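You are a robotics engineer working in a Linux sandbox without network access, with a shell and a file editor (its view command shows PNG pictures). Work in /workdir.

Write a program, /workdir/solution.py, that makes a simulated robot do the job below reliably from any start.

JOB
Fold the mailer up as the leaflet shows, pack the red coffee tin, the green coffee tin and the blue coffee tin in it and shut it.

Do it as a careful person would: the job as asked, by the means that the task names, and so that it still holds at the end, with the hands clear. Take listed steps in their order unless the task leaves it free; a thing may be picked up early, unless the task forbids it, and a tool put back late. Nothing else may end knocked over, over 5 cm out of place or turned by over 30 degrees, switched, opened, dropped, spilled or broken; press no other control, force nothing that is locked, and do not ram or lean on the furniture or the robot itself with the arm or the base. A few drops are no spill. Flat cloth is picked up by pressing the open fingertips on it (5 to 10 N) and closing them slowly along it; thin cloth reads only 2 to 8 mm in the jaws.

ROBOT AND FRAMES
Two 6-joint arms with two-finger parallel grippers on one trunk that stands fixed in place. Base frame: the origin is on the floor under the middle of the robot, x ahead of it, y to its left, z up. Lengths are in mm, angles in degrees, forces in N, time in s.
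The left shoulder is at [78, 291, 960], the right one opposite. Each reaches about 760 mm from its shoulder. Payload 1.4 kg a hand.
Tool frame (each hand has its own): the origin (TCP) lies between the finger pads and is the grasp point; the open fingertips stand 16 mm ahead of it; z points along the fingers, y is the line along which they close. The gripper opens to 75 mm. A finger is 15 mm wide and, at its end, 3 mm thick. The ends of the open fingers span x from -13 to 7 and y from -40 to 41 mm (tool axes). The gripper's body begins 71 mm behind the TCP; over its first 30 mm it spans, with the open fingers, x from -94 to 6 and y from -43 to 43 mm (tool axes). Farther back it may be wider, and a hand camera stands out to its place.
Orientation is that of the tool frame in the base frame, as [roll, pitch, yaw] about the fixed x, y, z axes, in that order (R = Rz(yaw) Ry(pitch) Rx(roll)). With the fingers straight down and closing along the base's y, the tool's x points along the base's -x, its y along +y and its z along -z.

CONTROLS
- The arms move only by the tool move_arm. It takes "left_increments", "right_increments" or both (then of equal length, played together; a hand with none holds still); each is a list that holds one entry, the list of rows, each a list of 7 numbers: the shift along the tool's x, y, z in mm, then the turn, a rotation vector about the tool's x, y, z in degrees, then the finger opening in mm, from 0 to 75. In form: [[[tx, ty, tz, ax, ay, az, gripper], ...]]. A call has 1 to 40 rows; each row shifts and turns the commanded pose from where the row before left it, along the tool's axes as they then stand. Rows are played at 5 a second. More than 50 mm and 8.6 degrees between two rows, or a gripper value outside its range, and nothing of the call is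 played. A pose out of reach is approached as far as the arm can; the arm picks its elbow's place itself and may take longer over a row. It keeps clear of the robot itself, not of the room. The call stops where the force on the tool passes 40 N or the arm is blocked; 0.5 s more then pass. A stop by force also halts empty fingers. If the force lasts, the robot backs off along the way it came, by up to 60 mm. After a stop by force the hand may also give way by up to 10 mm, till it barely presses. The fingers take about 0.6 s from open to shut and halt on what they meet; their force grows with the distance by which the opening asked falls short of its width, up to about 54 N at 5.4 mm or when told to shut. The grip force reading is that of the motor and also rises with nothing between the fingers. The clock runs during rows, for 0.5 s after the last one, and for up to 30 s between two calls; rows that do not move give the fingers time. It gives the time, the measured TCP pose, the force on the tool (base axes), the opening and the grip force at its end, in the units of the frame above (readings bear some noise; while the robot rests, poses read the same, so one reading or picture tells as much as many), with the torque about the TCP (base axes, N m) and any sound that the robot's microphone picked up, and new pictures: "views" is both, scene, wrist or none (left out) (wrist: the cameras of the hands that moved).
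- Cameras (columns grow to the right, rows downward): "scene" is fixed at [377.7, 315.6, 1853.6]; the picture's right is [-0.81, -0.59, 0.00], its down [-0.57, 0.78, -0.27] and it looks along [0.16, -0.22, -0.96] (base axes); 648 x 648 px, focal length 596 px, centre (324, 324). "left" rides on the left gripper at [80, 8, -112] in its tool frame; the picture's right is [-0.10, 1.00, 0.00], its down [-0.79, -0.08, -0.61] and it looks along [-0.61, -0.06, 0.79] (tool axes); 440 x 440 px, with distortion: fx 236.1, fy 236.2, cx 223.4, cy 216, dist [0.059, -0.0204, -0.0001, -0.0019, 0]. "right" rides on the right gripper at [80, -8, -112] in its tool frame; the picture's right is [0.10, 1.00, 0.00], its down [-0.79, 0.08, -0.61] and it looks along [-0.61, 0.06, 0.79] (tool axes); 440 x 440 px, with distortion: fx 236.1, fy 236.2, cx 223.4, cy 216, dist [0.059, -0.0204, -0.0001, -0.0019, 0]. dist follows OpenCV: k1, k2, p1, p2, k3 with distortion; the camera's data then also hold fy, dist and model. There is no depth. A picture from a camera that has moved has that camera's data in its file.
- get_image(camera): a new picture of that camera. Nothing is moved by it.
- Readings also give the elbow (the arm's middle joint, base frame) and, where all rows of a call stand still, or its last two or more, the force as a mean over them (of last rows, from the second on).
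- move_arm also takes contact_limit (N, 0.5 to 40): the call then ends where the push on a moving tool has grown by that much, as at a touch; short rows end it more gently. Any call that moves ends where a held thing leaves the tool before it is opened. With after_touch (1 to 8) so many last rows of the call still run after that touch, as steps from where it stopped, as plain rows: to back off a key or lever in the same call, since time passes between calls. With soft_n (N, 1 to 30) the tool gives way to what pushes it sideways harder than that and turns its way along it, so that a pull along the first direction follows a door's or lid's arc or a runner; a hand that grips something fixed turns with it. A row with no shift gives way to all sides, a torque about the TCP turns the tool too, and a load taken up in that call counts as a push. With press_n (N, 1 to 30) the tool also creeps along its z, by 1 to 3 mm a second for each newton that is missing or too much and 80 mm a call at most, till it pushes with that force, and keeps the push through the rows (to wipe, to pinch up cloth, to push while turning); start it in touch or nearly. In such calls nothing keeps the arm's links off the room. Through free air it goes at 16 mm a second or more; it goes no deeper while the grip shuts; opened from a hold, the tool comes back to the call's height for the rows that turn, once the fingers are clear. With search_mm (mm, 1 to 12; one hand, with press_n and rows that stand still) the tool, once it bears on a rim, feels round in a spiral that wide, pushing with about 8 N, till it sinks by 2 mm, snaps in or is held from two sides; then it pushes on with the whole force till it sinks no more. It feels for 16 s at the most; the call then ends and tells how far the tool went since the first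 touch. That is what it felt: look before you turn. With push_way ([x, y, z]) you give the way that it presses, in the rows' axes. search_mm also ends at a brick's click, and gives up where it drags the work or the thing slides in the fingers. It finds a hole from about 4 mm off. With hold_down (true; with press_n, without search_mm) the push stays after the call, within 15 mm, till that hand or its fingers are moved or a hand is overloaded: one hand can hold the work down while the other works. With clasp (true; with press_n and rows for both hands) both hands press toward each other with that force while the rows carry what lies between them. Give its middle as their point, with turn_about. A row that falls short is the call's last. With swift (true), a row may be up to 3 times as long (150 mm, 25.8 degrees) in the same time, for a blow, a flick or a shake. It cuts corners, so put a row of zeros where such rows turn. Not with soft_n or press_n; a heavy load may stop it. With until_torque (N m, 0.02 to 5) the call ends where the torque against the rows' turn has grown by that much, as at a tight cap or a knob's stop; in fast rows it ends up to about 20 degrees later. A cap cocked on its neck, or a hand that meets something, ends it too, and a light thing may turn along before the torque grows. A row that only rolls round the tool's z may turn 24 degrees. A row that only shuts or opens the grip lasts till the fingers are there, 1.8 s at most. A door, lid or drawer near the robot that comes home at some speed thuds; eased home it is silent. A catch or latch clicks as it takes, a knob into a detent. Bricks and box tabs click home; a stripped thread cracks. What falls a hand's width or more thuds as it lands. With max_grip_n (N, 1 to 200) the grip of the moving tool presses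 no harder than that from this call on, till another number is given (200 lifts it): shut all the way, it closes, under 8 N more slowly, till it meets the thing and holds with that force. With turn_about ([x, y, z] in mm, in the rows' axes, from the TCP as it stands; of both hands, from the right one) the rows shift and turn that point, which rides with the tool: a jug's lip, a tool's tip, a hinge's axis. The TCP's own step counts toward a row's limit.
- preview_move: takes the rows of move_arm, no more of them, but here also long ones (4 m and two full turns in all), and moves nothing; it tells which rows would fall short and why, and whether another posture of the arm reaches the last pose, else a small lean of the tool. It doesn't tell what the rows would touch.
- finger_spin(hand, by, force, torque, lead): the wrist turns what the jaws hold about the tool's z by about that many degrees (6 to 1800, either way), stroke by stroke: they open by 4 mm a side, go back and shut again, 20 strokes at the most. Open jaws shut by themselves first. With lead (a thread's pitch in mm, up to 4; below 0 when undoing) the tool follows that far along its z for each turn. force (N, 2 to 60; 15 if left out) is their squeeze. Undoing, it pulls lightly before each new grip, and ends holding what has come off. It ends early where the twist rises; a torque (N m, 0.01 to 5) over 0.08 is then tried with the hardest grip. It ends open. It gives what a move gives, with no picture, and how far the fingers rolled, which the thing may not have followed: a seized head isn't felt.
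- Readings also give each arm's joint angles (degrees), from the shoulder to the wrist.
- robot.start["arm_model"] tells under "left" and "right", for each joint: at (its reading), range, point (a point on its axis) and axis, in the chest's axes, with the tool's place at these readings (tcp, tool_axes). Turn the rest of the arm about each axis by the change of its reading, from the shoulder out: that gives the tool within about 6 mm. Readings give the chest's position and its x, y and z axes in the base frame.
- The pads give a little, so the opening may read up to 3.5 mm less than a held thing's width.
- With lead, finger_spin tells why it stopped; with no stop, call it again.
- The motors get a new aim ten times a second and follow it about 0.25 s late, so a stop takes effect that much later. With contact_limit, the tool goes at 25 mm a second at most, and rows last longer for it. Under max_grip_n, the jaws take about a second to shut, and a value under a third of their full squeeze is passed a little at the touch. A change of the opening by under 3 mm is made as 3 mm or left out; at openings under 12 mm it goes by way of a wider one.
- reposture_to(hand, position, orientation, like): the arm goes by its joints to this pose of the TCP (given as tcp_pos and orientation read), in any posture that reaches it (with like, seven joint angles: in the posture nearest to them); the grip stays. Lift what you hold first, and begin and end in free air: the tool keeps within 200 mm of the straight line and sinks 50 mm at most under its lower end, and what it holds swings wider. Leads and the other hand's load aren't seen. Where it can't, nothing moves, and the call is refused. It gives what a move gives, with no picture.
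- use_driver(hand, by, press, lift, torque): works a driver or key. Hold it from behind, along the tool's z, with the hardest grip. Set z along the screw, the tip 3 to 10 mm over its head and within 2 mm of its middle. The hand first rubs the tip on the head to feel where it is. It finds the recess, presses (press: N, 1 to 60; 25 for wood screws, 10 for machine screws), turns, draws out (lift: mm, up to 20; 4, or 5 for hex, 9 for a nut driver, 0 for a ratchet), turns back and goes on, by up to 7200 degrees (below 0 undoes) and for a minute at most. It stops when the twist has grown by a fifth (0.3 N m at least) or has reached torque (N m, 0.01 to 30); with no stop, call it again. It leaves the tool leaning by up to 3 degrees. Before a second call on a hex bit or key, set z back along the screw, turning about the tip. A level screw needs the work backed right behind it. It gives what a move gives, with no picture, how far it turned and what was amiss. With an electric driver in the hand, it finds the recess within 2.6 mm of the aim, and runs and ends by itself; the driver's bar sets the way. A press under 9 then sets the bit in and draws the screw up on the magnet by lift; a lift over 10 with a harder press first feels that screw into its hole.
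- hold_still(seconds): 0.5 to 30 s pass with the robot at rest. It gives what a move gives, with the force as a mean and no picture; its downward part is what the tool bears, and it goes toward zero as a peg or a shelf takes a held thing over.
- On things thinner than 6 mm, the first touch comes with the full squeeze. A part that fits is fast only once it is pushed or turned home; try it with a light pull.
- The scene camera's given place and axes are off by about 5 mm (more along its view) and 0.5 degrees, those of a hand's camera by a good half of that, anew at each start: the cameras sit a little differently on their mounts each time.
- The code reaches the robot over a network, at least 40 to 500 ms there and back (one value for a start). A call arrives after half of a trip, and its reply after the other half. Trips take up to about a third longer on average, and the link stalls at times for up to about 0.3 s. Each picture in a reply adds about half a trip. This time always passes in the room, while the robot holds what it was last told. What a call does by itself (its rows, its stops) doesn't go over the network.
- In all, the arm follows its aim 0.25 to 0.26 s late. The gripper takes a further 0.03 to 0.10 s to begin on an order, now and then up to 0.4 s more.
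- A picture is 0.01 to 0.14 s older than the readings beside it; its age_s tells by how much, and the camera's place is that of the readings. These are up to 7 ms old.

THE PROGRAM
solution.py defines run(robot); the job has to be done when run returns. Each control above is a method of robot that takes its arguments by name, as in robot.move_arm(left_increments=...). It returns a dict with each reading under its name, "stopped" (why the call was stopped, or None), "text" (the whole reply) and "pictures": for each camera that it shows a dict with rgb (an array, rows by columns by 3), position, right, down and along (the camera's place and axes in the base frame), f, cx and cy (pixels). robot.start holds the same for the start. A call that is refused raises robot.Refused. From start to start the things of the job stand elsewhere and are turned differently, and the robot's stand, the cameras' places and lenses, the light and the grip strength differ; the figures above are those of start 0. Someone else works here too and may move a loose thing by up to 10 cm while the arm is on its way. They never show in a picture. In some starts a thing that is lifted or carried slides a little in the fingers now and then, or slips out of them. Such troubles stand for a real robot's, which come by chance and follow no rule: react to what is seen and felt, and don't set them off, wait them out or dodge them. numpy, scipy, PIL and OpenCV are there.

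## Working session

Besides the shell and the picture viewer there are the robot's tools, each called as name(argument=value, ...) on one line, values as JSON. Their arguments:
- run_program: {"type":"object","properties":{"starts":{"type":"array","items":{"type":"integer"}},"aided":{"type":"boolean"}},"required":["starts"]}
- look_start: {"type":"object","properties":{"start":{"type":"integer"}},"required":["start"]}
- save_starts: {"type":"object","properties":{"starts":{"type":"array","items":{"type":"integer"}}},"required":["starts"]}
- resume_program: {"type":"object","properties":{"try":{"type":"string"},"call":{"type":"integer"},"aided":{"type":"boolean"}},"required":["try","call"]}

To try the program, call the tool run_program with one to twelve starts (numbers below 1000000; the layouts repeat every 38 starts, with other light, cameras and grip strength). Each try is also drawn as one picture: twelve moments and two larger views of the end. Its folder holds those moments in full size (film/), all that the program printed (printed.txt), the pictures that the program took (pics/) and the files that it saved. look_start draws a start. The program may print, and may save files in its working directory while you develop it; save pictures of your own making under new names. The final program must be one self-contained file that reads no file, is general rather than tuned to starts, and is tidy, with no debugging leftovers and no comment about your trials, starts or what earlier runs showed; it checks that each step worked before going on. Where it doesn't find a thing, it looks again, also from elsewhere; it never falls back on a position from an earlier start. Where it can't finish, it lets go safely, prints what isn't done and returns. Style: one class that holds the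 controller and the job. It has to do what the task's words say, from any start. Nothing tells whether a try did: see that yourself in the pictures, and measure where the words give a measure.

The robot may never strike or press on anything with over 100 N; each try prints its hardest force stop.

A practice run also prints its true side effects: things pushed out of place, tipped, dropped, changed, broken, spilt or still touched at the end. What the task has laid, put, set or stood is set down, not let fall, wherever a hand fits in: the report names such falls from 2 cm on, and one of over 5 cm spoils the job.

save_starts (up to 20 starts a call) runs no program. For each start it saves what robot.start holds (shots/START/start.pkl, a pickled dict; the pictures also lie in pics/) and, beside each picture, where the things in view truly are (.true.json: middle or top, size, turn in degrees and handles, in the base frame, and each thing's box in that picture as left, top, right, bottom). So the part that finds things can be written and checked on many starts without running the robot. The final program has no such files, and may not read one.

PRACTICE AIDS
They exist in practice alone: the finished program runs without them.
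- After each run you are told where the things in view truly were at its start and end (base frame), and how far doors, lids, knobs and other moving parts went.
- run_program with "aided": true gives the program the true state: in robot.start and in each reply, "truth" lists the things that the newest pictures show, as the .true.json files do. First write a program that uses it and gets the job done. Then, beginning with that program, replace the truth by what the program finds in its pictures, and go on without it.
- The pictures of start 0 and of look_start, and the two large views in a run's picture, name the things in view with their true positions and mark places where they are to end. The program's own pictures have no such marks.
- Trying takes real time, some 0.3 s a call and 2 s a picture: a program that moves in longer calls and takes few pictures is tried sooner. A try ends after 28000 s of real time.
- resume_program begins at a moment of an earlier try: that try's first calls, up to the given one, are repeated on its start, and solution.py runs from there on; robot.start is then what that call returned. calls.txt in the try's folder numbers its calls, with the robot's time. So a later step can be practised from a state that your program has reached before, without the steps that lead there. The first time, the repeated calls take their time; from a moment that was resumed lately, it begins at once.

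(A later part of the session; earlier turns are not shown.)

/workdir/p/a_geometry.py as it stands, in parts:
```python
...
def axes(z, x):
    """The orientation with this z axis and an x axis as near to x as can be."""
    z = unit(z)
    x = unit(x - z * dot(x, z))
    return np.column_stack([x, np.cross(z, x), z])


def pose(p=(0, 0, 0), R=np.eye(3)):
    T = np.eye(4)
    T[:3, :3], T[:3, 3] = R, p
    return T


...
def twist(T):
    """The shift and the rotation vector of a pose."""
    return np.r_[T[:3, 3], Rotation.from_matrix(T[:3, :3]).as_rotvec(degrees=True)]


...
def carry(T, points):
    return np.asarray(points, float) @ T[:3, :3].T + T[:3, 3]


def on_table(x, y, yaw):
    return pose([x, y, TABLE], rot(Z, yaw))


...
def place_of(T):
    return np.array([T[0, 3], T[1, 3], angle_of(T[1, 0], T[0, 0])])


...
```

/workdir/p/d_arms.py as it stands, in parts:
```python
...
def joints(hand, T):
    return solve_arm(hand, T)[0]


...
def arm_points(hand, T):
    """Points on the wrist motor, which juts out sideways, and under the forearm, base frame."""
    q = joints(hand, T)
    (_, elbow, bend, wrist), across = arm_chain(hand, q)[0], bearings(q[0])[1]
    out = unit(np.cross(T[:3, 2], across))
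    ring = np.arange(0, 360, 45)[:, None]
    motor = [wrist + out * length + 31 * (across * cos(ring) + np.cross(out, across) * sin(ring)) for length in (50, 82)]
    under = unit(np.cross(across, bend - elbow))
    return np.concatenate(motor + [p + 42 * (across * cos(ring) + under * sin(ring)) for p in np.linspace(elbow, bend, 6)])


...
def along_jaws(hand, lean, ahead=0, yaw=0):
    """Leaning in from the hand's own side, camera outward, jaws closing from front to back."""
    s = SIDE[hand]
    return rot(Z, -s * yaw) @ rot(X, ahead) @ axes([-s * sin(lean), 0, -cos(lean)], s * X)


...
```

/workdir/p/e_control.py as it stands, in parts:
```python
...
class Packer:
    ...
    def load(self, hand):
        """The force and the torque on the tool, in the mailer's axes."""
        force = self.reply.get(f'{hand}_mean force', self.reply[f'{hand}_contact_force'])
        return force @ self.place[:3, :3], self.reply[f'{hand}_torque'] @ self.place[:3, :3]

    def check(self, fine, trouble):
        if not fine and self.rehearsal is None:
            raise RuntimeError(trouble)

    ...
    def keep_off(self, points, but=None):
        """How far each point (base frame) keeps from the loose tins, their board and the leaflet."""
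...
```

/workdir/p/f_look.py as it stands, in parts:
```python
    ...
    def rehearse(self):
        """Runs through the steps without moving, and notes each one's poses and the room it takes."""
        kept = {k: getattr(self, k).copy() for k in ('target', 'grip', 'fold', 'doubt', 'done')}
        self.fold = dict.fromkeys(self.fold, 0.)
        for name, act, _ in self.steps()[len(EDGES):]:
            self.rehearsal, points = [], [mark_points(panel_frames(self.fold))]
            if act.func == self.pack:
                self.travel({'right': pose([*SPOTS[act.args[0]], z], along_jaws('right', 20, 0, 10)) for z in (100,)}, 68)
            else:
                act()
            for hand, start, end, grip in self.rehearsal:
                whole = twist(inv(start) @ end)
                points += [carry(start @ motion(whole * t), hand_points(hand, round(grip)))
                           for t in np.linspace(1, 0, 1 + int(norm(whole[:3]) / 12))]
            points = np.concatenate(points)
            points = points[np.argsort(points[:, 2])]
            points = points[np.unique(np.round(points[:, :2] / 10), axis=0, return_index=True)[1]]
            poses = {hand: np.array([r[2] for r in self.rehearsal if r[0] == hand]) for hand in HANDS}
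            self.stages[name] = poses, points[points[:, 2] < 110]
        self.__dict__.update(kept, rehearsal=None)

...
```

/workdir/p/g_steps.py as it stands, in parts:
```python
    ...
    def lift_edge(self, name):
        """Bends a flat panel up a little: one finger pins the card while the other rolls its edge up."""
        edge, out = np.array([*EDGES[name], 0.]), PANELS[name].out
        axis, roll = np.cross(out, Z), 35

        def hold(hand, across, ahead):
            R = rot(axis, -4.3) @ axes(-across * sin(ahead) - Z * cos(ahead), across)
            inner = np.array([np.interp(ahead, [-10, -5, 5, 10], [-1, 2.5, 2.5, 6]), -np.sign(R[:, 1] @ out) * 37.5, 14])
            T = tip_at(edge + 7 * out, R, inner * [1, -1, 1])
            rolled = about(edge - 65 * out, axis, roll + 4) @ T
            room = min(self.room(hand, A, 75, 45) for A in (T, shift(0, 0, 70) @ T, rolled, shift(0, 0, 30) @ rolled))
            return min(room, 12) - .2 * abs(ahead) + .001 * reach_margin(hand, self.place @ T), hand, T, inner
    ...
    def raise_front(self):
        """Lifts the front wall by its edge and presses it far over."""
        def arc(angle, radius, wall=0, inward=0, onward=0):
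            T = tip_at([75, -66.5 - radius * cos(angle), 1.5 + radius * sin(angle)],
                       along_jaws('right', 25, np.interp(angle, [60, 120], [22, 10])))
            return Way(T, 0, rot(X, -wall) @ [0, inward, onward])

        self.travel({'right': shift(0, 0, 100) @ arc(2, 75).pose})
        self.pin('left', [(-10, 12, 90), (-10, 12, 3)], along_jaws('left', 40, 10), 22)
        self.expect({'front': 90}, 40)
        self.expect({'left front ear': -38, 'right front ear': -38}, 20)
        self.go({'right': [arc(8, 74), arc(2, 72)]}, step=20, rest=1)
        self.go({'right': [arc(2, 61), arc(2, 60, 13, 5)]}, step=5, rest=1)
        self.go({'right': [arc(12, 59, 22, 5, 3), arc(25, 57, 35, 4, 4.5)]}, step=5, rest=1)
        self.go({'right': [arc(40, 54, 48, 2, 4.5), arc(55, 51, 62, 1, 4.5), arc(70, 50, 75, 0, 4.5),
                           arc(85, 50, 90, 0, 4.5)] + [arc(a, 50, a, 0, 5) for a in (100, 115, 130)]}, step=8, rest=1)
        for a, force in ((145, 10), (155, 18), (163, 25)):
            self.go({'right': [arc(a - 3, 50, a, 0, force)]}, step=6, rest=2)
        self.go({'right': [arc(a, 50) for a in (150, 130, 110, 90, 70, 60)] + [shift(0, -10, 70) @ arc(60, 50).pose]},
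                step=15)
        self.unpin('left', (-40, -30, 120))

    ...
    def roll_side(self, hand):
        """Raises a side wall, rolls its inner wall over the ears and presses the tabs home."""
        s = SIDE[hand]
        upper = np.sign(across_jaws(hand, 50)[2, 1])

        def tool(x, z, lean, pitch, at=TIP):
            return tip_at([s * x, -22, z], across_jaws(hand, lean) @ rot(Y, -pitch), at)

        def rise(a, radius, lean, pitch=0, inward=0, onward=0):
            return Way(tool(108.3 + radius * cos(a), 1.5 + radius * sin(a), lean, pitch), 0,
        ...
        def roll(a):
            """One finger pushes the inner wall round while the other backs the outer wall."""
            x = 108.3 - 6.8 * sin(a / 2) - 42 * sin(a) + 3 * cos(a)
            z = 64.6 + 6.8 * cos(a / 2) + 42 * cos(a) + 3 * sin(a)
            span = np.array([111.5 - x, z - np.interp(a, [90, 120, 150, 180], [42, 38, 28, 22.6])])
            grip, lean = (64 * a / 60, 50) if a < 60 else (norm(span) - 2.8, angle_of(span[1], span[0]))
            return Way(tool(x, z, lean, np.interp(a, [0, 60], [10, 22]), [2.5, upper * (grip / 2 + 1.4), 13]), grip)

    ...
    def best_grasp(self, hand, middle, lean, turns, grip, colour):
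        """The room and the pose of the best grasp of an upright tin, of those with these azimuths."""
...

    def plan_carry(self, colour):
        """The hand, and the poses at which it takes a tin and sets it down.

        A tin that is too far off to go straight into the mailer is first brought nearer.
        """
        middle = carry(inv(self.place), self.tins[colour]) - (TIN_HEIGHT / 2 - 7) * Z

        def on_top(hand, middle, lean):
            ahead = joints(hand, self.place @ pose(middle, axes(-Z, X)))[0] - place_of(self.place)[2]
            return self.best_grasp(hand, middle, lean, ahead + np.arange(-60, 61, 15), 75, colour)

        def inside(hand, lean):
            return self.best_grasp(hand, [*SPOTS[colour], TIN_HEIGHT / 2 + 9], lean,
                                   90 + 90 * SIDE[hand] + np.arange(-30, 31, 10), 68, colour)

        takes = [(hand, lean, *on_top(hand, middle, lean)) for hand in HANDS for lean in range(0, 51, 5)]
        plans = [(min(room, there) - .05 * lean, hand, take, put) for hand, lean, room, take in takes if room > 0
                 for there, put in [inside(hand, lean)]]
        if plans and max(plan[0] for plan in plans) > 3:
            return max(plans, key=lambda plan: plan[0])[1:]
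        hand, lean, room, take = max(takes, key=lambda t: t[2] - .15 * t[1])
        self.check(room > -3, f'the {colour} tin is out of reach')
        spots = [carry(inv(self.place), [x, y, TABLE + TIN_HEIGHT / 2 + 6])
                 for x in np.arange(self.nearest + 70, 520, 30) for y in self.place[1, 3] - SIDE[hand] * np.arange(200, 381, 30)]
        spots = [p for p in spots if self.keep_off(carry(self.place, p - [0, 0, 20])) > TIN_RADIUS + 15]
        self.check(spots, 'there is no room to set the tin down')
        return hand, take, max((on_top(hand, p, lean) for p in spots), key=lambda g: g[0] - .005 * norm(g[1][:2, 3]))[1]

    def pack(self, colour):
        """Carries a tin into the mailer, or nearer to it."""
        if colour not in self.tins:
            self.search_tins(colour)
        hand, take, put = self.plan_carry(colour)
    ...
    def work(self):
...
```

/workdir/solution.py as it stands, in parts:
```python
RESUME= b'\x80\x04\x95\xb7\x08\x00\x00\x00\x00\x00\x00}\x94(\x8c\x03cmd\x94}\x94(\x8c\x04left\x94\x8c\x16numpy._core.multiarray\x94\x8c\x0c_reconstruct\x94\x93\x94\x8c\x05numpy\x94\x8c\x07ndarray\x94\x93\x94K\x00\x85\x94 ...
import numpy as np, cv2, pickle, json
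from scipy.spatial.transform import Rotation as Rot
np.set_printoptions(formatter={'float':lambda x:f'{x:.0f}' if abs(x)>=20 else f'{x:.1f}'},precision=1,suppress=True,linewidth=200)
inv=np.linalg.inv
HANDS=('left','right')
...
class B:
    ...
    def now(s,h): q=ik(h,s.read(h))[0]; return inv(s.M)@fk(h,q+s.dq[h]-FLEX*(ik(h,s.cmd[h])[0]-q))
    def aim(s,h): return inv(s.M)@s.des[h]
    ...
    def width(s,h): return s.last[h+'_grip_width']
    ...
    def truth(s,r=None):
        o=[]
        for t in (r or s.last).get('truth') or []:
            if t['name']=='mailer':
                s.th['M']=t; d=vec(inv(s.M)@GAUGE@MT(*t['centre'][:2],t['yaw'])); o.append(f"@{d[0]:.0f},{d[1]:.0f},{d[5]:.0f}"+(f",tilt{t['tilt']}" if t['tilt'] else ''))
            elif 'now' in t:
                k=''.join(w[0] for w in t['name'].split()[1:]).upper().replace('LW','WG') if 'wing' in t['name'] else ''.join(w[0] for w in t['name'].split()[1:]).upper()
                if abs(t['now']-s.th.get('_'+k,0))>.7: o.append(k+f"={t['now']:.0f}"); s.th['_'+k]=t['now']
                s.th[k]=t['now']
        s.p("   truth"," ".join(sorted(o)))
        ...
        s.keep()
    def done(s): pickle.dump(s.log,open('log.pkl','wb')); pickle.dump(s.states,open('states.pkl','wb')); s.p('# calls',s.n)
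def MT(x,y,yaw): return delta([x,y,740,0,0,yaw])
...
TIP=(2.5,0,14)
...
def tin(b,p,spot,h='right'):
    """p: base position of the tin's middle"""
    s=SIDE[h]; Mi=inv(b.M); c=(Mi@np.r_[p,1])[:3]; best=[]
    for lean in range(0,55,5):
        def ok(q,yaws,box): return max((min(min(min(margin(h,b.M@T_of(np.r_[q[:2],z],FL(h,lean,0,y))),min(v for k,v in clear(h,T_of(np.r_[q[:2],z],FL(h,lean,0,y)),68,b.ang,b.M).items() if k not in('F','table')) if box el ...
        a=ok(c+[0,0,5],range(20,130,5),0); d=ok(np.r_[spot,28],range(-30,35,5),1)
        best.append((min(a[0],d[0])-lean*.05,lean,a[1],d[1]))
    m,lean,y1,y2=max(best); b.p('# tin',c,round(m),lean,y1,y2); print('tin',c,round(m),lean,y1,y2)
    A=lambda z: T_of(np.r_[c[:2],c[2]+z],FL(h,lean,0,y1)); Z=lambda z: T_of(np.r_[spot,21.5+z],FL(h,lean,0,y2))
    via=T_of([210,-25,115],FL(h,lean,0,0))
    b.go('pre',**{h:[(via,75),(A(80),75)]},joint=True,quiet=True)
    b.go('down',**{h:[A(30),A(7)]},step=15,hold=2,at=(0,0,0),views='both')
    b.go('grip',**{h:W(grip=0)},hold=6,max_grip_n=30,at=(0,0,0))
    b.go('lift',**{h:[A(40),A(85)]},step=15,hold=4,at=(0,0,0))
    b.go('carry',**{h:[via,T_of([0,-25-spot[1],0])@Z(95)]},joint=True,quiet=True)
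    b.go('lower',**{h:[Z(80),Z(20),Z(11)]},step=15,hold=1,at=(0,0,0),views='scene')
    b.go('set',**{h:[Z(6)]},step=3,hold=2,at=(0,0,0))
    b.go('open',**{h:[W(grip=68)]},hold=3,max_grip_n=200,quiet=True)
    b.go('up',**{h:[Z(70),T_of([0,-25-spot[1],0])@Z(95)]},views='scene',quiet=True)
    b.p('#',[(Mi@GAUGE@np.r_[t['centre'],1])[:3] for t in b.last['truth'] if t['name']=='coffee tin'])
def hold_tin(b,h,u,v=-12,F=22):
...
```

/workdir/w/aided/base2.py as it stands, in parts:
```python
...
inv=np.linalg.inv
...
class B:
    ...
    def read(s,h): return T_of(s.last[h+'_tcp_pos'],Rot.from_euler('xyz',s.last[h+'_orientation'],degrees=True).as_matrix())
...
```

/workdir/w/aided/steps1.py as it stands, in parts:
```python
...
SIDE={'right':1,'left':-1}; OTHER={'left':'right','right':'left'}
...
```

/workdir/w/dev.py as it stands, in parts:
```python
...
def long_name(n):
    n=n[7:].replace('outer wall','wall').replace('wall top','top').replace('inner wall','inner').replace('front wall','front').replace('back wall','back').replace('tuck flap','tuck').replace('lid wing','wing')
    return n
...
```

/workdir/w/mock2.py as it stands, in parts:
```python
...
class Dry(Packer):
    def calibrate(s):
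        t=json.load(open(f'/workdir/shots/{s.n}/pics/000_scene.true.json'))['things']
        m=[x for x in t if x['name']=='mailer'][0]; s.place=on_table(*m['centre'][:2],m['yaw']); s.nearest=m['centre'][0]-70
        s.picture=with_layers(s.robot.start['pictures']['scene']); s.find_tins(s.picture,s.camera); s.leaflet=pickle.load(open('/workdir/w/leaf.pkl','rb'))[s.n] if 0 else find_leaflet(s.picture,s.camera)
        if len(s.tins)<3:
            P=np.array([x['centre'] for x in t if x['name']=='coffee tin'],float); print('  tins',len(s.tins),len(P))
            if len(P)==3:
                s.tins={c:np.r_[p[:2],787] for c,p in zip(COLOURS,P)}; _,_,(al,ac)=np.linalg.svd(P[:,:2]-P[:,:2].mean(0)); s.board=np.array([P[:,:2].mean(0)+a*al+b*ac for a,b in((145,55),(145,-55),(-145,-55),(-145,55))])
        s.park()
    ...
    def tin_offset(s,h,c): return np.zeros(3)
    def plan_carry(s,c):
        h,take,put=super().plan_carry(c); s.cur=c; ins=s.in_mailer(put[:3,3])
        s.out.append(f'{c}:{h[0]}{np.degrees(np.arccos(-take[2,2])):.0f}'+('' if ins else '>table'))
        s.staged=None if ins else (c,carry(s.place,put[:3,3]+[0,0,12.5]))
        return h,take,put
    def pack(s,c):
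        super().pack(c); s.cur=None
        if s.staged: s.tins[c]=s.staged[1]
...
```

```bash
cd /workdir; python3 - <<'E'
p='/workdir/p/g_steps.py'; s=open(p).read()
a=s.index("    def plan_carry"); b=s.index("    def pack(")
s=s[:a]+'''    def plan_carry(self, colour):
        """The hand, and the poses at which it takes a tin and sets it down.

        A tin that is too far off to go straight into the mailer is first brought nearer.
        """
        middle = carry(inv(self.place), self.tins[colour]) - (TIN_HEIGHT / 2 - 7) * Z
        hand = 'right' if middle[0] > -60 else 'left'

        def on_table_at(middle, lean):
            ahead = joints(hand, self.place @ pose(middle, axes(-Z, X)))[0] - place_of(self.place)[2]
            return self.best_grasp(hand, middle, lean, ahead + np.arange(-60, 61, 15), 75, colour)

        def inside(lean):
            return self.best_grasp(hand, [*SPOTS[colour], TIN_HEIGHT / 2 + 9], lean,
                                   90 + 90 * SIDE[hand] + np.arange(-20, 21, 5), 68, colour)

        takes = [(lean, *on_table_at(middle, lean)) for lean in range(0, 51, 5)]
        plans = [(min(room, there) - .05 * lean, take, put)
                 for lean, room, take in takes if room > 0 for there, put in [inside(lean)]]
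        room, take, put = max(plans, key=lambda plan: plan[0], default=(-1, None, None))
        if room > 1:
            return hand, take, put
        lean, room, take = max(takes, key=lambda t: t[1] - .15 * t[0])
        self.check(room > -3, f'the {colour} tin is out of reach')
        spots = [np.array([x, self.place[1, 3] - SIDE[hand] * y, TABLE]) for y in range(210, 391, 30)
                 for x in np.arange(self.nearest + 70, 500, 30)]
        grasps = [on_table_at(carry(inv(self.place), p) + (TIN_HEIGHT / 2 + 6) * Z, lean)
                  for p in spots if self.keep_off(p) > TIN_RADIUS + 15]
        self.check(grasps, 'there is no room to set the tin down')
        return hand, take, max(grasps, key=lambda grasp: grasp[0] - .005 * norm(grasp[1][:2, 3]))[1]

'''+s[b:]
open(p,'w').write(s)
p='/workdir/p/d_arms.py'; s=open(p).read()
s=s.replace("wrist + out * length + 31 * (","wrist + out * length + 28 * (").replace("for length in (50, 82)]","for length in (50, 78)]")
open(p,'w').write(s)
p='/workdir/p/f_look.py'; s=open(p).read()
s=s.replace("""pose([*SPOTS[act.args[0]], z], along_jaws('right', 20, 0, 10)) for z in (100,)}, 68)""","""pose([*SPOTS[act.args[0]], 100], along_jaws('right', 20, 0, 10))}, 68)""")
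open(p,'w').write(s)
E
(timeout 570 python3 w/mock2.py $(seq 0 18) > /tmp/m1.txt 2>&1 &) ; OMP_NUM_THREADS=1 timeout 570 python3 w/mock2.py $(seq 19 37) > /tmp/m2.txt 2>&1; sleep 5; cat /tmp/m1.txt /tmp/m2.txt | grep -v "^The mailer is" | sed 's/lift the right inner e/start/; s/ the / /g' | cut -c1-420
```

```text
0 calls 284 t 895 cpu 17 [start: [390 210 -75]] [fold left front ea: [390 20 -105]] red:r50 green:r25 blue:r35 [fold left wing: [400 40 -85]]
1 calls 296 t 922 cpu 19 [start: [370 260 -65]] [fold right back ea: [340 260 -70]] [fold left back ear: [350 50 -95]] red:r25 green:r25 blue:r45 [fold tuck flap: [350 80 -75]]
2 calls 290 t 890 cpu 17 [start: [370 230 -70]] [fold right back ea: [390 0 -100]] red:r25 green:r25 blue:r45 [fold tuck flap: [380 60 -80]]
3 calls 305 t 969 cpu 22 [start: [390 210 -75]] [fold left front ea: [410 180 -75]] [square back wall: [380 210 -85]] [lock right side: [370 230 -75]] [pack red tin: [380 50 -80]] red:r30 green:r25 blue:r0
4 calls 281 t 859 cpu 17 [start: [440 70 -80]] [square back wall: [380 80 -85]] red:r25 green:r0 blue:r50
      lift left wing edge/l/reach:0;
5 calls 287 t 885 cpu 17 [start: [400 170 -75]] [square back wall: [360 70 -90]] red:r25 green:r25 blue:r45 [fold tuck flap: [380 60 -80]]
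  tins 2 3
6 calls 288 t 892 cpu 20 [start: [360 130 -65]] [fold right back ea: [390 150 -85]] [pack red tin: [380 50 -80]] red:r30 green:r25 blue:r0
7 calls 287 t 886 cpu 17 [start: [410 140 -80]] [square back wall: [380 160 -90]] [pack red tin: [380 50 -80]] red:r30 green:r25 blue:r0
      startdge/r/off:0; crease back wall/r/off:0;
8 calls 294 t 927 cpu 20 [start: [390 200 -75]] [fold left front ea: [410 190 -75]] [square back wall: [330 200 -80]] [lock left side: [380 60 -80]] red:r30 green:r25 blue:r0
      crease back wall/r/off:2;
9 calls 287 t 879 cpu 17 [start: [430 110 -80]] [square back wall: [360 110 -85]] red:r50 green:r30 blue:r50 [fold left wing: [390 50 -85]]
      startdge/r/off:0;
  tins 1 3
10 calls 284 t 879 cpu 18 [start: [400 150 -80]] [square back wall: [390 160 -85]] [pack red tin: [380 50 -80]] red:r30 green:r25 blue:r0
11 calls 284 t 862 cpu 19 [start: [410 80 -85]] [square back wall: [380 80 -85]] red:r25 green:r0 blue:r50
  tins 0 3
12 calls 284 t 861 cpu 19 [start: [380 130 -70]] [fold left front ea: [390 140 -85]] [pack red tin: [380 50 -80]] red:r30 green:r25 blue:r45
  tins 2 3
13 calls 274 t 846 cpu 16 [raise front wall: [420 130 -90]] [pack red tin: [380 50 -80]] red:r30 green:r25 blue:r0
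      startdge/r/off:1; crease back wall/r/off:2;
14 calls 283 t 862 cpu 16 [start: [410 80 -85]] [square back wall: [360 80 -85]] red:r35 green:r25 blue:r50
      startdge/r/off:3;
15 calls 286 t 882 cpu 18 [start: [400 130 -80]] [square back wall: [390 160 -85]] [pack red tin: [380 50 -80]] red:r30 green:r25 blue:r0
16 calls 296 t 911 cpu 21 [start: [380 170 -70]] [fold left front ea: [400 160 -85]] [lock right side: [350 120 -90]] [pack red tin: [380 50 -80]] red:r30 green:r25 blue:r0
      startdge/l/reach:0; pack blue tin/r/reach:-1;
17 calls 293 t 920 cpu 18 [start: [370 230 -70]] [fold right back ea: [350 240 -75]] [fold left front ea: [370 10 -105]] red:r35 green:r25 blue:r0 [fold left wing: [370 90 -85]]
      startdge/l/off:3; crease back wall/r/off:0;
18 calls 284 t 866 cpu 17 [start: [380 50 -70]] [fold left front ea: [390 70 -85]] red:r25 green:r0 blue:r45
      pack green tin/r/reach:-8;
19 calls 274 t 856 cpu 17 [raise front wall: [430 130 -90]] [pack red tin: [380 50 -80]] red:r35 green:r25 blue:r0
  tins 2 3
20 calls 287 t 881 cpu 18 [start: [410 140 -75]] [square back wall: [390 150 -85]] [pack red tin: [380 50 -80]] red:r30 green:r25 blue:r45
  tins 2 3
21 calls 312 t 1003 cpu 26 [start: [360 200 -60]] [fold right back ea: [350 230 -75]] [fold left front ea: [400 200 -75]] [square back wall: [380 210 -85]] [lock right side: [330 250 -65]] [lock left side: [360 90 -85]] red:r35 green:r0 blue:r50
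      startdge/l/off:0; crease back wall/l/reach:4;
  tins 2 3
22 calls 277 t 867 cpu 19 [raise front wall: [420 100 -90]] [pack red tin: [380 50 -80]] red:r30 green:r25 blue:r0
      crease back wall/l/reach:1;
23 calls 301 t 924 cpu 20 [start: [390 200 -75]] [fold right back ea: [390 140 -85]] [pack red tin: [380 50 -80]] red:r35 green:r45>table green:r25 blue:r50
24 calls 294 t 928 cpu 20 [start: [370 220 -70]] [fold right back ea: [410 180 -80]] [square back wall: [370 190 -85]] [pack red tin: [380 50 -80]] red:r30 green:r25 blue:r0
25 calls 281 t 885 cpu 16 [start: [410 160 -75]] [square back wall: [410 170 -90]] [pack red tin: [410 20 -85]] red:r30 green:r25 blue:r0
      startdge/r/off:0;
  tins 2 3
26 calls 289 t 898 cpu 17 [raise front wall: [400 200 -75]] [square back wall: [370 90 -105]] red:r25 green:r5 blue:r45 [fold left wing: [410 20 -85]]
27 calls 300 t 935 cpu 22 [raise front wall: [430 140 -105]] [fold right back ea: [390 0 -105]] [fold right front e: [380 30 -85]] [square back wall: [370 90 -105]] red:r35 green:r20 blue:r45 [fold left wing: [410 20 -85]]
      lift front edge/l/reach:5;
28 calls 302 t 945 cpu 21 [fold right back ea: [360 230 -75]] [fold left front ea: [410 190 -80]] [square back wall: [330 200 -80]] [lock right side: [330 240 -65]] [lock left side: [370 90 -85]] red:r35 green:r0 blue:r50
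29 calls 284 t 894 cpu 19 [start: [380 210 -70]] [fold right back ea: [380 90 -95]] red:r35 green:r30 blue:r45 [fold left wing: [410 20 -85]]
  tins 1 3
30 calls 318 t 1018 cpu 28 [start: [360 210 -60]] [fold right back ea: [340 240 -70]] [fold left back ear: [340 240 -80]] [fold left front ea: [400 200 -75]] [square back wall: [340 210 -80]] [lock right side: [330 240 -65]] [lock left side: [360 100 -85]] red:r30 green:r30 blue:r50
      startdge/l/off:5; lift right inner edge/l/reach:3; crease back wall/l/reach:4; lock left side/r/off:5;
  tins 2 3
31 calls 299 t 933 cpu 16 [crease back wall: [400 190 -75]] [square back wall: [400 180 -90]] [lock right side: [400 200 -75]] [pack red tin: [400 40 -85]] red:r30 green:r0 blue:r45
      startdge/r/off:0; pack green tin/r/reach:2;
32 calls 280 t 861 cpu 14 [fold right back ea: [390 150 -85]] [pack red tin: [380 50 -80]] red:r30 green:r25 blue:r0
      startdge/r/off:0;
  tins 1 3
33 calls 296 t 904 cpu 20 [start: [370 190 -70]] [fold left front ea: [370 100 -90]] [lock right side: [390 90 -75]] red:r25 green:r0 blue:r50 [fold tuck flap: [380 60 -80]]
  tins 1 3
34 calls 289 t 899 cpu 20 [start: [390 200 -75]] [fold left front ea: [390 90 -85]] [lock right side: [360 60 -95]] red:r25 green:r0 blue:r45 [fold tuck flap: [380 60 -80]]
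  tins 2 3
35 calls 283 t 879 cpu 17 [raise front wall: [410 170 -85]] [square back wall: [380 170 -85]] [pack red tin: [380 50 -80]] red:r30 green:r25 blue:r0
  tins 1 3
36 calls 311 t 984 cpu 24 [raise front wall: [400 240 -75]] [fold right back ea: [340 250 -70]] [fold left back ear: [390 190 -80]] [square back wall: [350 220 -80]] [lock left side: [380 70 -85]] red:r25 green:r0 blue:r50
      lift front edge/l/reach:3;
37 calls 277 t 846 cpu 17 [raise front wall: [420 60 -100]] [pack red tin: [410 20 -85]] red:r30 green:r25 blue:r45
      raise back wall/r/reach:1; lock left side/l/reach:2;
```

```bash
cd /workdir; cat > w/devtail.py <<'E'


# ---------------------------------------------------------------- development only
import pickle, sys, time, traceback
np.set_printoptions(formatter={'float':lambda x:f'{x:.0f}' if abs(x)>=10 else f'{x:.1f}'},linewidth=250)
def long_name(n): return n[7:].replace('outer wall','wall').replace('wall top','top').replace('inner wall','inner').replace('front wall','front').replace('back wall','back').replace('tuck flap','tuck').replace('lid wing','wing')
def short(k): return {'front':'FW','back':'BW','lid':'L','tuck':'TF'}.get(k) or k[0].upper()+{'front ear':'FE','back ear':'BE','wall':'OW','top':'WT','inner':'IW','wing':'WG'}[k.split(' ',1)[1]]
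class Proxy:
    def __init__(s,r): s.r=r; s.start=r.start; s.Refused=r.Refused; s.n=0; s.last=r.start
    def __getattr__(s,k):
        f=getattr(s.r,k)
        def call(**kw):
            s.last=f(**kw); s.n+=1; return s.last
        return call
class Quit(Exception): pass
class Dev(Packer):
    def __init__(s,robot):
        super().__init__(Proxy(robot)); s.f=open('log.txt','w'); s.true={}; s.shown={}; s.M=None; s.gauge=np.eye(4); s.states={}; s.name='cal'; s.skip=[]; s.looks=[]; s.depth=0; s.ttins=[]
        if RESUME:
            st=pickle.loads(RESUME); s.robot.n=st.pop('n'); s.__dict__.update(st); s.reply=dict(s.reply); s.resumed=True
    def p(s,*a): print(*a,file=s.f,flush=True)
    def keep(s):
        st={k:v for k,v in s.__dict__.items() if k not in('robot','f','states','picture','stages','looks','reply','depth','resumed')}
        st['reply']={k:v for k,v in s.reply.items() if k not in('pictures','arm_model','truth')}; st['n']=s.robot.n
        s.states[s.robot.n]=pickle.dumps(st); pickle.dump(s.states,open('states.pkl','wb'))
    def truth(s):
        o=[]
        for t in s.robot.last.get('truth') or []:
            if t['name']=='mailer':
                s.M=on_table(*t['centre'][:2],t['yaw']); d=place_of(inv(s.place)@s.gauge@s.M); o.append(f'@{d[0]:.0f},{d[1]:.0f},{d[2]:.0f}'+(f",tilt{t['tilt']}" if t['tilt'] else ''))
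            elif 'now' in t and t['name'].startswith('mailer'):
                k=long_name(t['name']); s.true[k]=t['now']
                if abs(t['now']-s.shown.get(k,0))>1.5: o.append(f"{short(k)}={t['now']:.0f}"); s.shown[k]=t['now']
        if s.robot.last.get('truth'): s.ttins=[t for t in s.robot.last['truth'] if t['name']=='coffee tin']
        return ' '.join(sorted(o))
    def go(s,plan,*a,**kw):
        if s.rehearsal is not None: return super().go(plan,*a,**kw)
        fr=sys._getframe(1); tag=fr.f_code.co_name; quiet=tag in('travel','unpin')
        if tag in WATCH and 'views' not in kw: kw['views']='scene'
        err=None; c=s.clicks; aims={}
        try: super().go(plan,*a,**kw)
        except RuntimeError as e: err=e
        if err or not quiet or s.reply['stopped']:
            for h,ways in plan.items():
                at=ways[-1].at if isinstance(ways[-1],Way) else TIP; T,A=s.now(h),s.aim(h)
                s.p(f' {s.robot.n} {tag}:{fr.f_lineno-fr.f_code.co_firstlineno}',h[0],carry(T,at),'e',carry(T,at)-carry(A,at),'F',s.load(h)[0],f'w{s.width(h):.0f}',s.reply.get('heard') or '','|',s.truth())
        if err: s.p('  !!',[l[:260] for l in s.reply['text'].split('\n') if 'reach' in l or 'stop' in l]); raise err
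    def fit_arms(s,shots):
        if SHOTS: pickle.dump(({h:[({k:v for k,v in p.items() if k!='layers'},*r) for p,*r in shots[h]] for h in HANDS},s.place,s.camera,{k:v for k,v in s.picture.items() if k!='layers'}),open('shots.pkl','wb'))
        t=time.process_time(); before=s.place; n=super().fit_arms(shots)
        s.p('# arms good',n,'L',s.offsets['left'],'R',s.offsets['right'],'mounts',twist(s.mounts['left']),twist(s.mounts['right']),'place',place_of(inv(before)@s.place),f'cpu {time.process_time()-t:.0f}')
        if s.M is not None: s.gauge=s.place@inv(s.M); s.p('# gauge',place_of(inv(s.M)@s.place))
        return n
    def calibrate(s):
        if not getattr(s,'resumed',0): super().calibrate(); s.p('# tins',s.tins,'leaflet',s.leaflet is not None); s.keep()
    def look(s):
        global fit_mailer
        plain=fit_mailer; seen=[]; before=s.place; t=time.process_time()
        def spy(*a):
            r=plain(*a); seen.append(r); s.looks.append((s.robot.n,{k:v for k,v in a[0].items() if k!='layers'},a[1:],s.robot.last.get('truth'),s.gauge)); return r
        fit_mailer=spy
        try: super().look()
        finally:
            fit_mailer=plain; tr=s.truth()
            if SHOTS: pickle.dump(s.looks,open('looks.pkl','wb'))
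            errs=seen[-1][2] if seen else {}
            wrong=[f'{short(k)}:{s.fold[k]:.0f}/{s.true[k]:.0f}' for k in s.true if abs(s.fold[k]-s.true[k])>5]
            s.p(f'# {s.robot.n} look t={s.reply["time_s"]:.0f}',place_of(s.place),'moved',place_of(inv(before)@s.place),'agree',[round(float(r[3]),2) for r in seen],*([f'{short(k)}={s.fold[k]:.0f}' for k in errs] if not s.true else []),'|',tr,'WRONG' if wrong else '',*wrong,f'cpu {time.process_time()-t:.0f}')
        if s.name.startswith('pack'): s.p('#   tins',s.tins,s.packed,[(carry(inv(s.place)@s.gauge,t['centre']),t['tilt']) for t in s.ttins])
        s.keep()
    def confirm(s):
        try: super().confirm()
        finally:
            if s.rehearsal is None:
                tr=s.truth()
                if tr and not tr.startswith(('@0,0','@-0,0','@0,-0','@-0,-0')): s.p('  confirm',tr)
    def tin_offset(s,h,c):
        d=super().tin_offset(h,c); s.truth(); s.p('  tin offset',d,'seen',carry(inv(s.place),s.tins[c])+d,[carry(inv(s.place)@s.gauge,t['centre']) for t in s.ttins]); return d
    def plan_carry(s,c):
        h,take,put=super().plan_carry(c); s.p(f'  plan {h} lean {np.degrees(np.arccos(-take[2,2])):.0f}',take[:3,3],put[:3,3],f'room {s.room(h,take,75,12,but=c):.0f} {s.room(h,put,68,12,but=c):.0f}'); return h,take,put
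    def choose_station(s,name):
        st=super().choose_station(name)
        if st is not None: s.p('  station',st)
        return st
    def check(s,fine,trouble):
        if not fine and s.rehearsal is None: s.p('  !! check:',trouble)
        super().check(fine,trouble)
    def see_to(s,name,act,done):
        if name in s.skip: return
        s.name=name; s.p('==',name); super().see_to(name,act,done); s.skip.append(name)
        if UNTIL and UNTIL in name: raise Quit
def run(robot):
    d=Dev(robot)
    try: d.work()
    except Quit: pass
    except Exception: d.p(traceback.format_exc()); print(traceback.format_exc()[-600:])
    d.p('# end',d.robot.n,d.name)
E
cat > w/build.py <<'E'
"""build.py [final] [until=..] [watch=a,b] [shots=1] [resume=try@call]"""
import sys,glob,pickle
o=dict(a.split('=') for a in sys.argv[1:] if '=' in a)
src=''.join(open(f).read() for f in sorted(glob.glob('/workdir/p/[a-g]_*.py')))
if 'final' not in sys.argv:
    res=None
    if 'resume' in o:
        t,c=o['resume'].split('@'); res=pickle.load(open(glob.glob(f'/workdir/runs/{t}*/states.pkl')[0],'rb'))[int(c)]
    src+=f"\nRESUME={res!r}\nUNTIL={o.get('until')!r}\nWATCH={o.get('watch','').split(',')!r}\nSHOTS={int(o.get('shots',1))}\n"+open('/workdir/w/devtail.py').read()
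compile(src,'solution.py','exec'); open('/workdir/solution.py','w').write(src)
E
python3 - <<'E'
p='/workdir/p/g_steps.py'; s=open(p).read()
s=s.replace("for lean, room, take in takes if room > 0 for there","for lean, room, take in takes if room > 0 and lean <= 35 for there")
open(p,'w').write(s)
E
python3 w/build.py until="right inner"
```

```text
(no output)
```

run_program(starts=[14], aided=true)

```text
start 14: the program ran to its end; ended at 168 s after 55 calls; force stops 0; side effects: none; picture: runs/049_start14/film.png
truly, at the start (base frame, mm): mailer middle [353.0, 66.0, 741.0], turned -102.0 degrees; coffee tin middle [488.0, -280.0, 768.0], turned 64.0 degrees; mailer inside top [357.0, 65.0, 743.0], turned -102.0 degrees; coffee tin middle [579.0, -307.0, 768.0], turned 73.0 degrees; coffee tin middle [670.0, -334.0, 768.0], turned 82.0 degrees; mailer front wall middle [258.0, 86.0, 741.0], turned to 0.0 degrees (shut 90.0, open 0.0); mailer right front ear middle [231.0, -46.0, 741.0], turned to -0.0 degrees (shut 90.0, open 0.0); mailer right outer wall middle [324.0, -71.0, 741.0], turned to 0.0 degrees (shut 90.0, open 0.0); mailer right wall top middle [317.0, -106.0, 741.0], turned to 0.0 degrees (shut 90.0, open 0.0); mailer right inner wall middle [310.0, -139.0, 741.0], turned to 0.0 degrees (shut 90.0, open 0.0); mailer back wall middle [449.0, 45.0, 741.0], turned to -0.0 degrees (shut 90.0, open 0.0); mailer right back ear middle [420.0, -86.0, 741.0], turned to 0.0 degrees (shut 90.0, open 0.0); mailer left front ear middle [286.0, 217.0, 741.0], turned to -0.0 degrees (shut 90.0, open 0.0); mailer left outer wall middle [382.0, 202.0, 741.0], turned to 0.0 degrees (shut 90.0, open 0.0); mailer left wall top middle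 [389.0, 237.0, 741.0], turned to 0.0 degrees (shut 90.0, open 0.0); mailer left back ear middle [476.0, 177.0, 741.0], turned to 0.0 degrees (shut 90.0, open 0.0)
truly, at the end (base frame, mm): mailer middle [398.0, 121.0, 742.0], turned -83.0 degrees; coffee tin middle [488.0, -280.0, 768.0], turned 64.0 degrees; mailer inside top [402.0, 122.0, 743.0], turned -83.0 degrees; coffee tin middle [579.0, -307.0, 768.0], turned 73.0 degrees; coffee tin middle [670.0, -334.0, 768.0], turned 82.0 degrees; mailer left inner wall middle [373.0, 329.0, 742.0], turned to -0.0 degrees (shut 90.0, open 0.0); mailer left wall top middle [377.0, 295.0, 742.0], turned to 0.1 degrees (shut 90.0, open 0.0); mailer left front ear middle [286.0, 244.0, 742.0], turned to 0.0 degrees (shut 90.0, open 0.0); mailer left outer wall middle [381.0, 260.0, 742.0], turned to 0.0 degrees (shut 90.0, open 0.0); mailer left back ear middle [478.0, 267.0, 742.0], turned to 0.0 degrees (shut 90.0, open 0.0)
truly, parts that move: mailer front wall turns from 90 (shut) to 0 (open) degrees: 0 at the start, 0 to 0 on the way, 0 at the end; mailer right front ear turns from 90 (shut) to 0 (open) degrees: -0 at the start, -0 to -0 on the way, 0 at the end; mailer right outer wall turns from 90 (shut) to 0 (open) degrees: 0 at the start, -0.1 to 0 on the way, -0 at the end; mailer right wall top turns from 90 (shut) to 0 (open) degrees: 0 at the start, 0 to 13.4 on the way, 0.5 at the end; mailer right inner wall turns from 90 (shut) to 0 (open) degrees: 0 at the start, 0 to 26.1 on the way, 6.5 at the end; mailer back wall turns from 90 (shut) to 0 (open) degrees: -0 at the start, -0 to -0 on the way, -0 at the end; mailer right back ear turns from 90 (shut) to 0 (open) degrees: 0 at the start, 0 to 0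 on the way, 0 at the end; mailer left front ear turns from 90 (shut) to 0 (open) degrees: -0 at the start, -0 to -0 on the way, 0 at the end
```

```bash
cd /workdir; cat runs/049*/log.txt runs/049*/printed.txt | cut -c1-250
```

```text
# 32 look t=96 [364 69 -102] moved [0.0 0.0 -0.0] agree [0.81] | @5,-10,0  cpu 1
# arms good 11 L [-1.1 -0.2 0.7 -0.5 1.6 -1.1] R [-0.9 0.3 0.5 1.8 -0.6 1.7] mounts [-2.5 0.2 0.4 -0.0 -0.2 0.1] [-2.5 0.7 -2.6 -0.3 -0.1 0.1] place [9.7 -13 -1.0] cpu 9
# gauge [4.4 -3.2 -1.0]
# tins {'red': array([496, -270, 787]), 'blue': array([678, -328, 787]), 'green': array([586, -298, 787])} leaflet True
== lift the right inner edge
  station [400 130 -80]
 35 drag:14 l [-144 0.1 15] e [0.8 0.1 0.6] F [-0.9 0.2 1.3] w0  | @0,-0,-0
 35 drag:14 r [143 1.4 13] e [-1.6 1.4 -1.1] F [0.3 0.1 1.3] w0  | @0,-0,-0
 36 drag:15 l [-145 -0.3 2.2] e [0.2 -0.3 -0.8] F [-0.4 0.0 13] w0  | @0,-0,-0
 36 drag:15 r [144 0.1 3.6] e [-0.8 0.1 0.6] F [-2.0 1.7 16] w0  | @0,-0,-0
 37 drag:17 l [-211 -22 2.9] e [0.2 0.5 -0.1] F [2.8 2.9 8.2] w0  | @-59,27,16
 37 drag:17 r [70 78 3.0] e [14 -13 0.0] F [5.6 -4.6 12] w0  | @-59,27,16
 38 drag:24 l [-215 -23 2.8] e [-4.0 -0.7 -0.2] F [2.6 3.0 7.6] w0  | @-65,31,19
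 38 drag:24 r [58 91 3.0] e [15 -13 -0.0] F [5.6 -5.1 16] w0  | @-65,31,19
 39 drag:27 l [-215 -25 15] e [-0.2 -1.5 0.5] F [-0.2 -0.1 -0.7] w0  | @-65,32,19
 39 drag:27 r [58 91 13] e [0.1 -0.1 -2.1] F [-1.0 1.1 -2.0] w0  | @-65,32,19
 40 drag:28 l [-215 -25 94] e [0.3 -1.4 1.4] F [0.4 0.2 -2.4] w0  | @-65,32,19
 40 drag:28 r [58 91 92] e [0.6 0.3 -1.5] F [-2.3 1.1 -1.4] w0  | @-65,32,19
# 42 look t=135 [394 119 -84] moved [10 -7.4 -4.0] agree [0.82] | @0,0,0  cpu 1
 45 lift_edge:18 r [207 3.9 14] e [-0.5 0.5 0.8] F [0.4 -0.9 1.2] w75  | @0,0,0
 46 lift_edge:19 r [244 -0.4 -0.2] e [-0.9 -0.4 -0.2] F [-1.5 2.5 10] w74  | @0,0,0
 47 lift_edge:22 r [172 -1.7 0.7] e [2.6 -1.2 -4.2] F [-6.2 -1.4 22] w74  | @0,0,0
 48 lift_edge:22 r [172 -2.9 -0.3] e [-0.1 -1.1 -0.2] F [-4.0 -0.2 25] w74  | @0,0,0
 49 lift_edge:22 r [172 -3.1 -0.4] e [0.0 -0.2 0.7] F [0.2 -0.9 26] w75  | @0,0,0
 50 lift_edge:26 r [207 -0.3 -1.0] e [-2.0 -1.0 0.4] F [-0.3 0.5 26] w70  | @2,0,0
 51 lift_edge:32 r [175 -4.0 1.0] e [2.7 -0.1 2.1] F [-1.7 1.4 32] w66  | @2,0,0 RIW=26 RWT=13
 52 lift_edge:35 r [204 2.9 27] e [2.6 3.2 2.4] F [-1.8 2.1 2.0] w75  | @2,0,0 RIW=6 RWT=0
 53 lift_edge:36 r [201 -0.2 87] e [-0.8 0.1 -1.0] F [1.2 -1.2 -1.0] w75  | @2,0,0
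# 55 look t=167 [395 117 -84] moved [1.8 -0.1 -0.0] agree [0.82] | @0,0,0  cpu 1
# end 55 lift the right inner edge
```

```bash
cd /workdir; sed -i 's/axis, roll = np.cross(out, Z), 35/axis, roll = np.cross(out, Z), 42/' p/g_steps.py; python3 w/build.py
```

```text
(no output)
```

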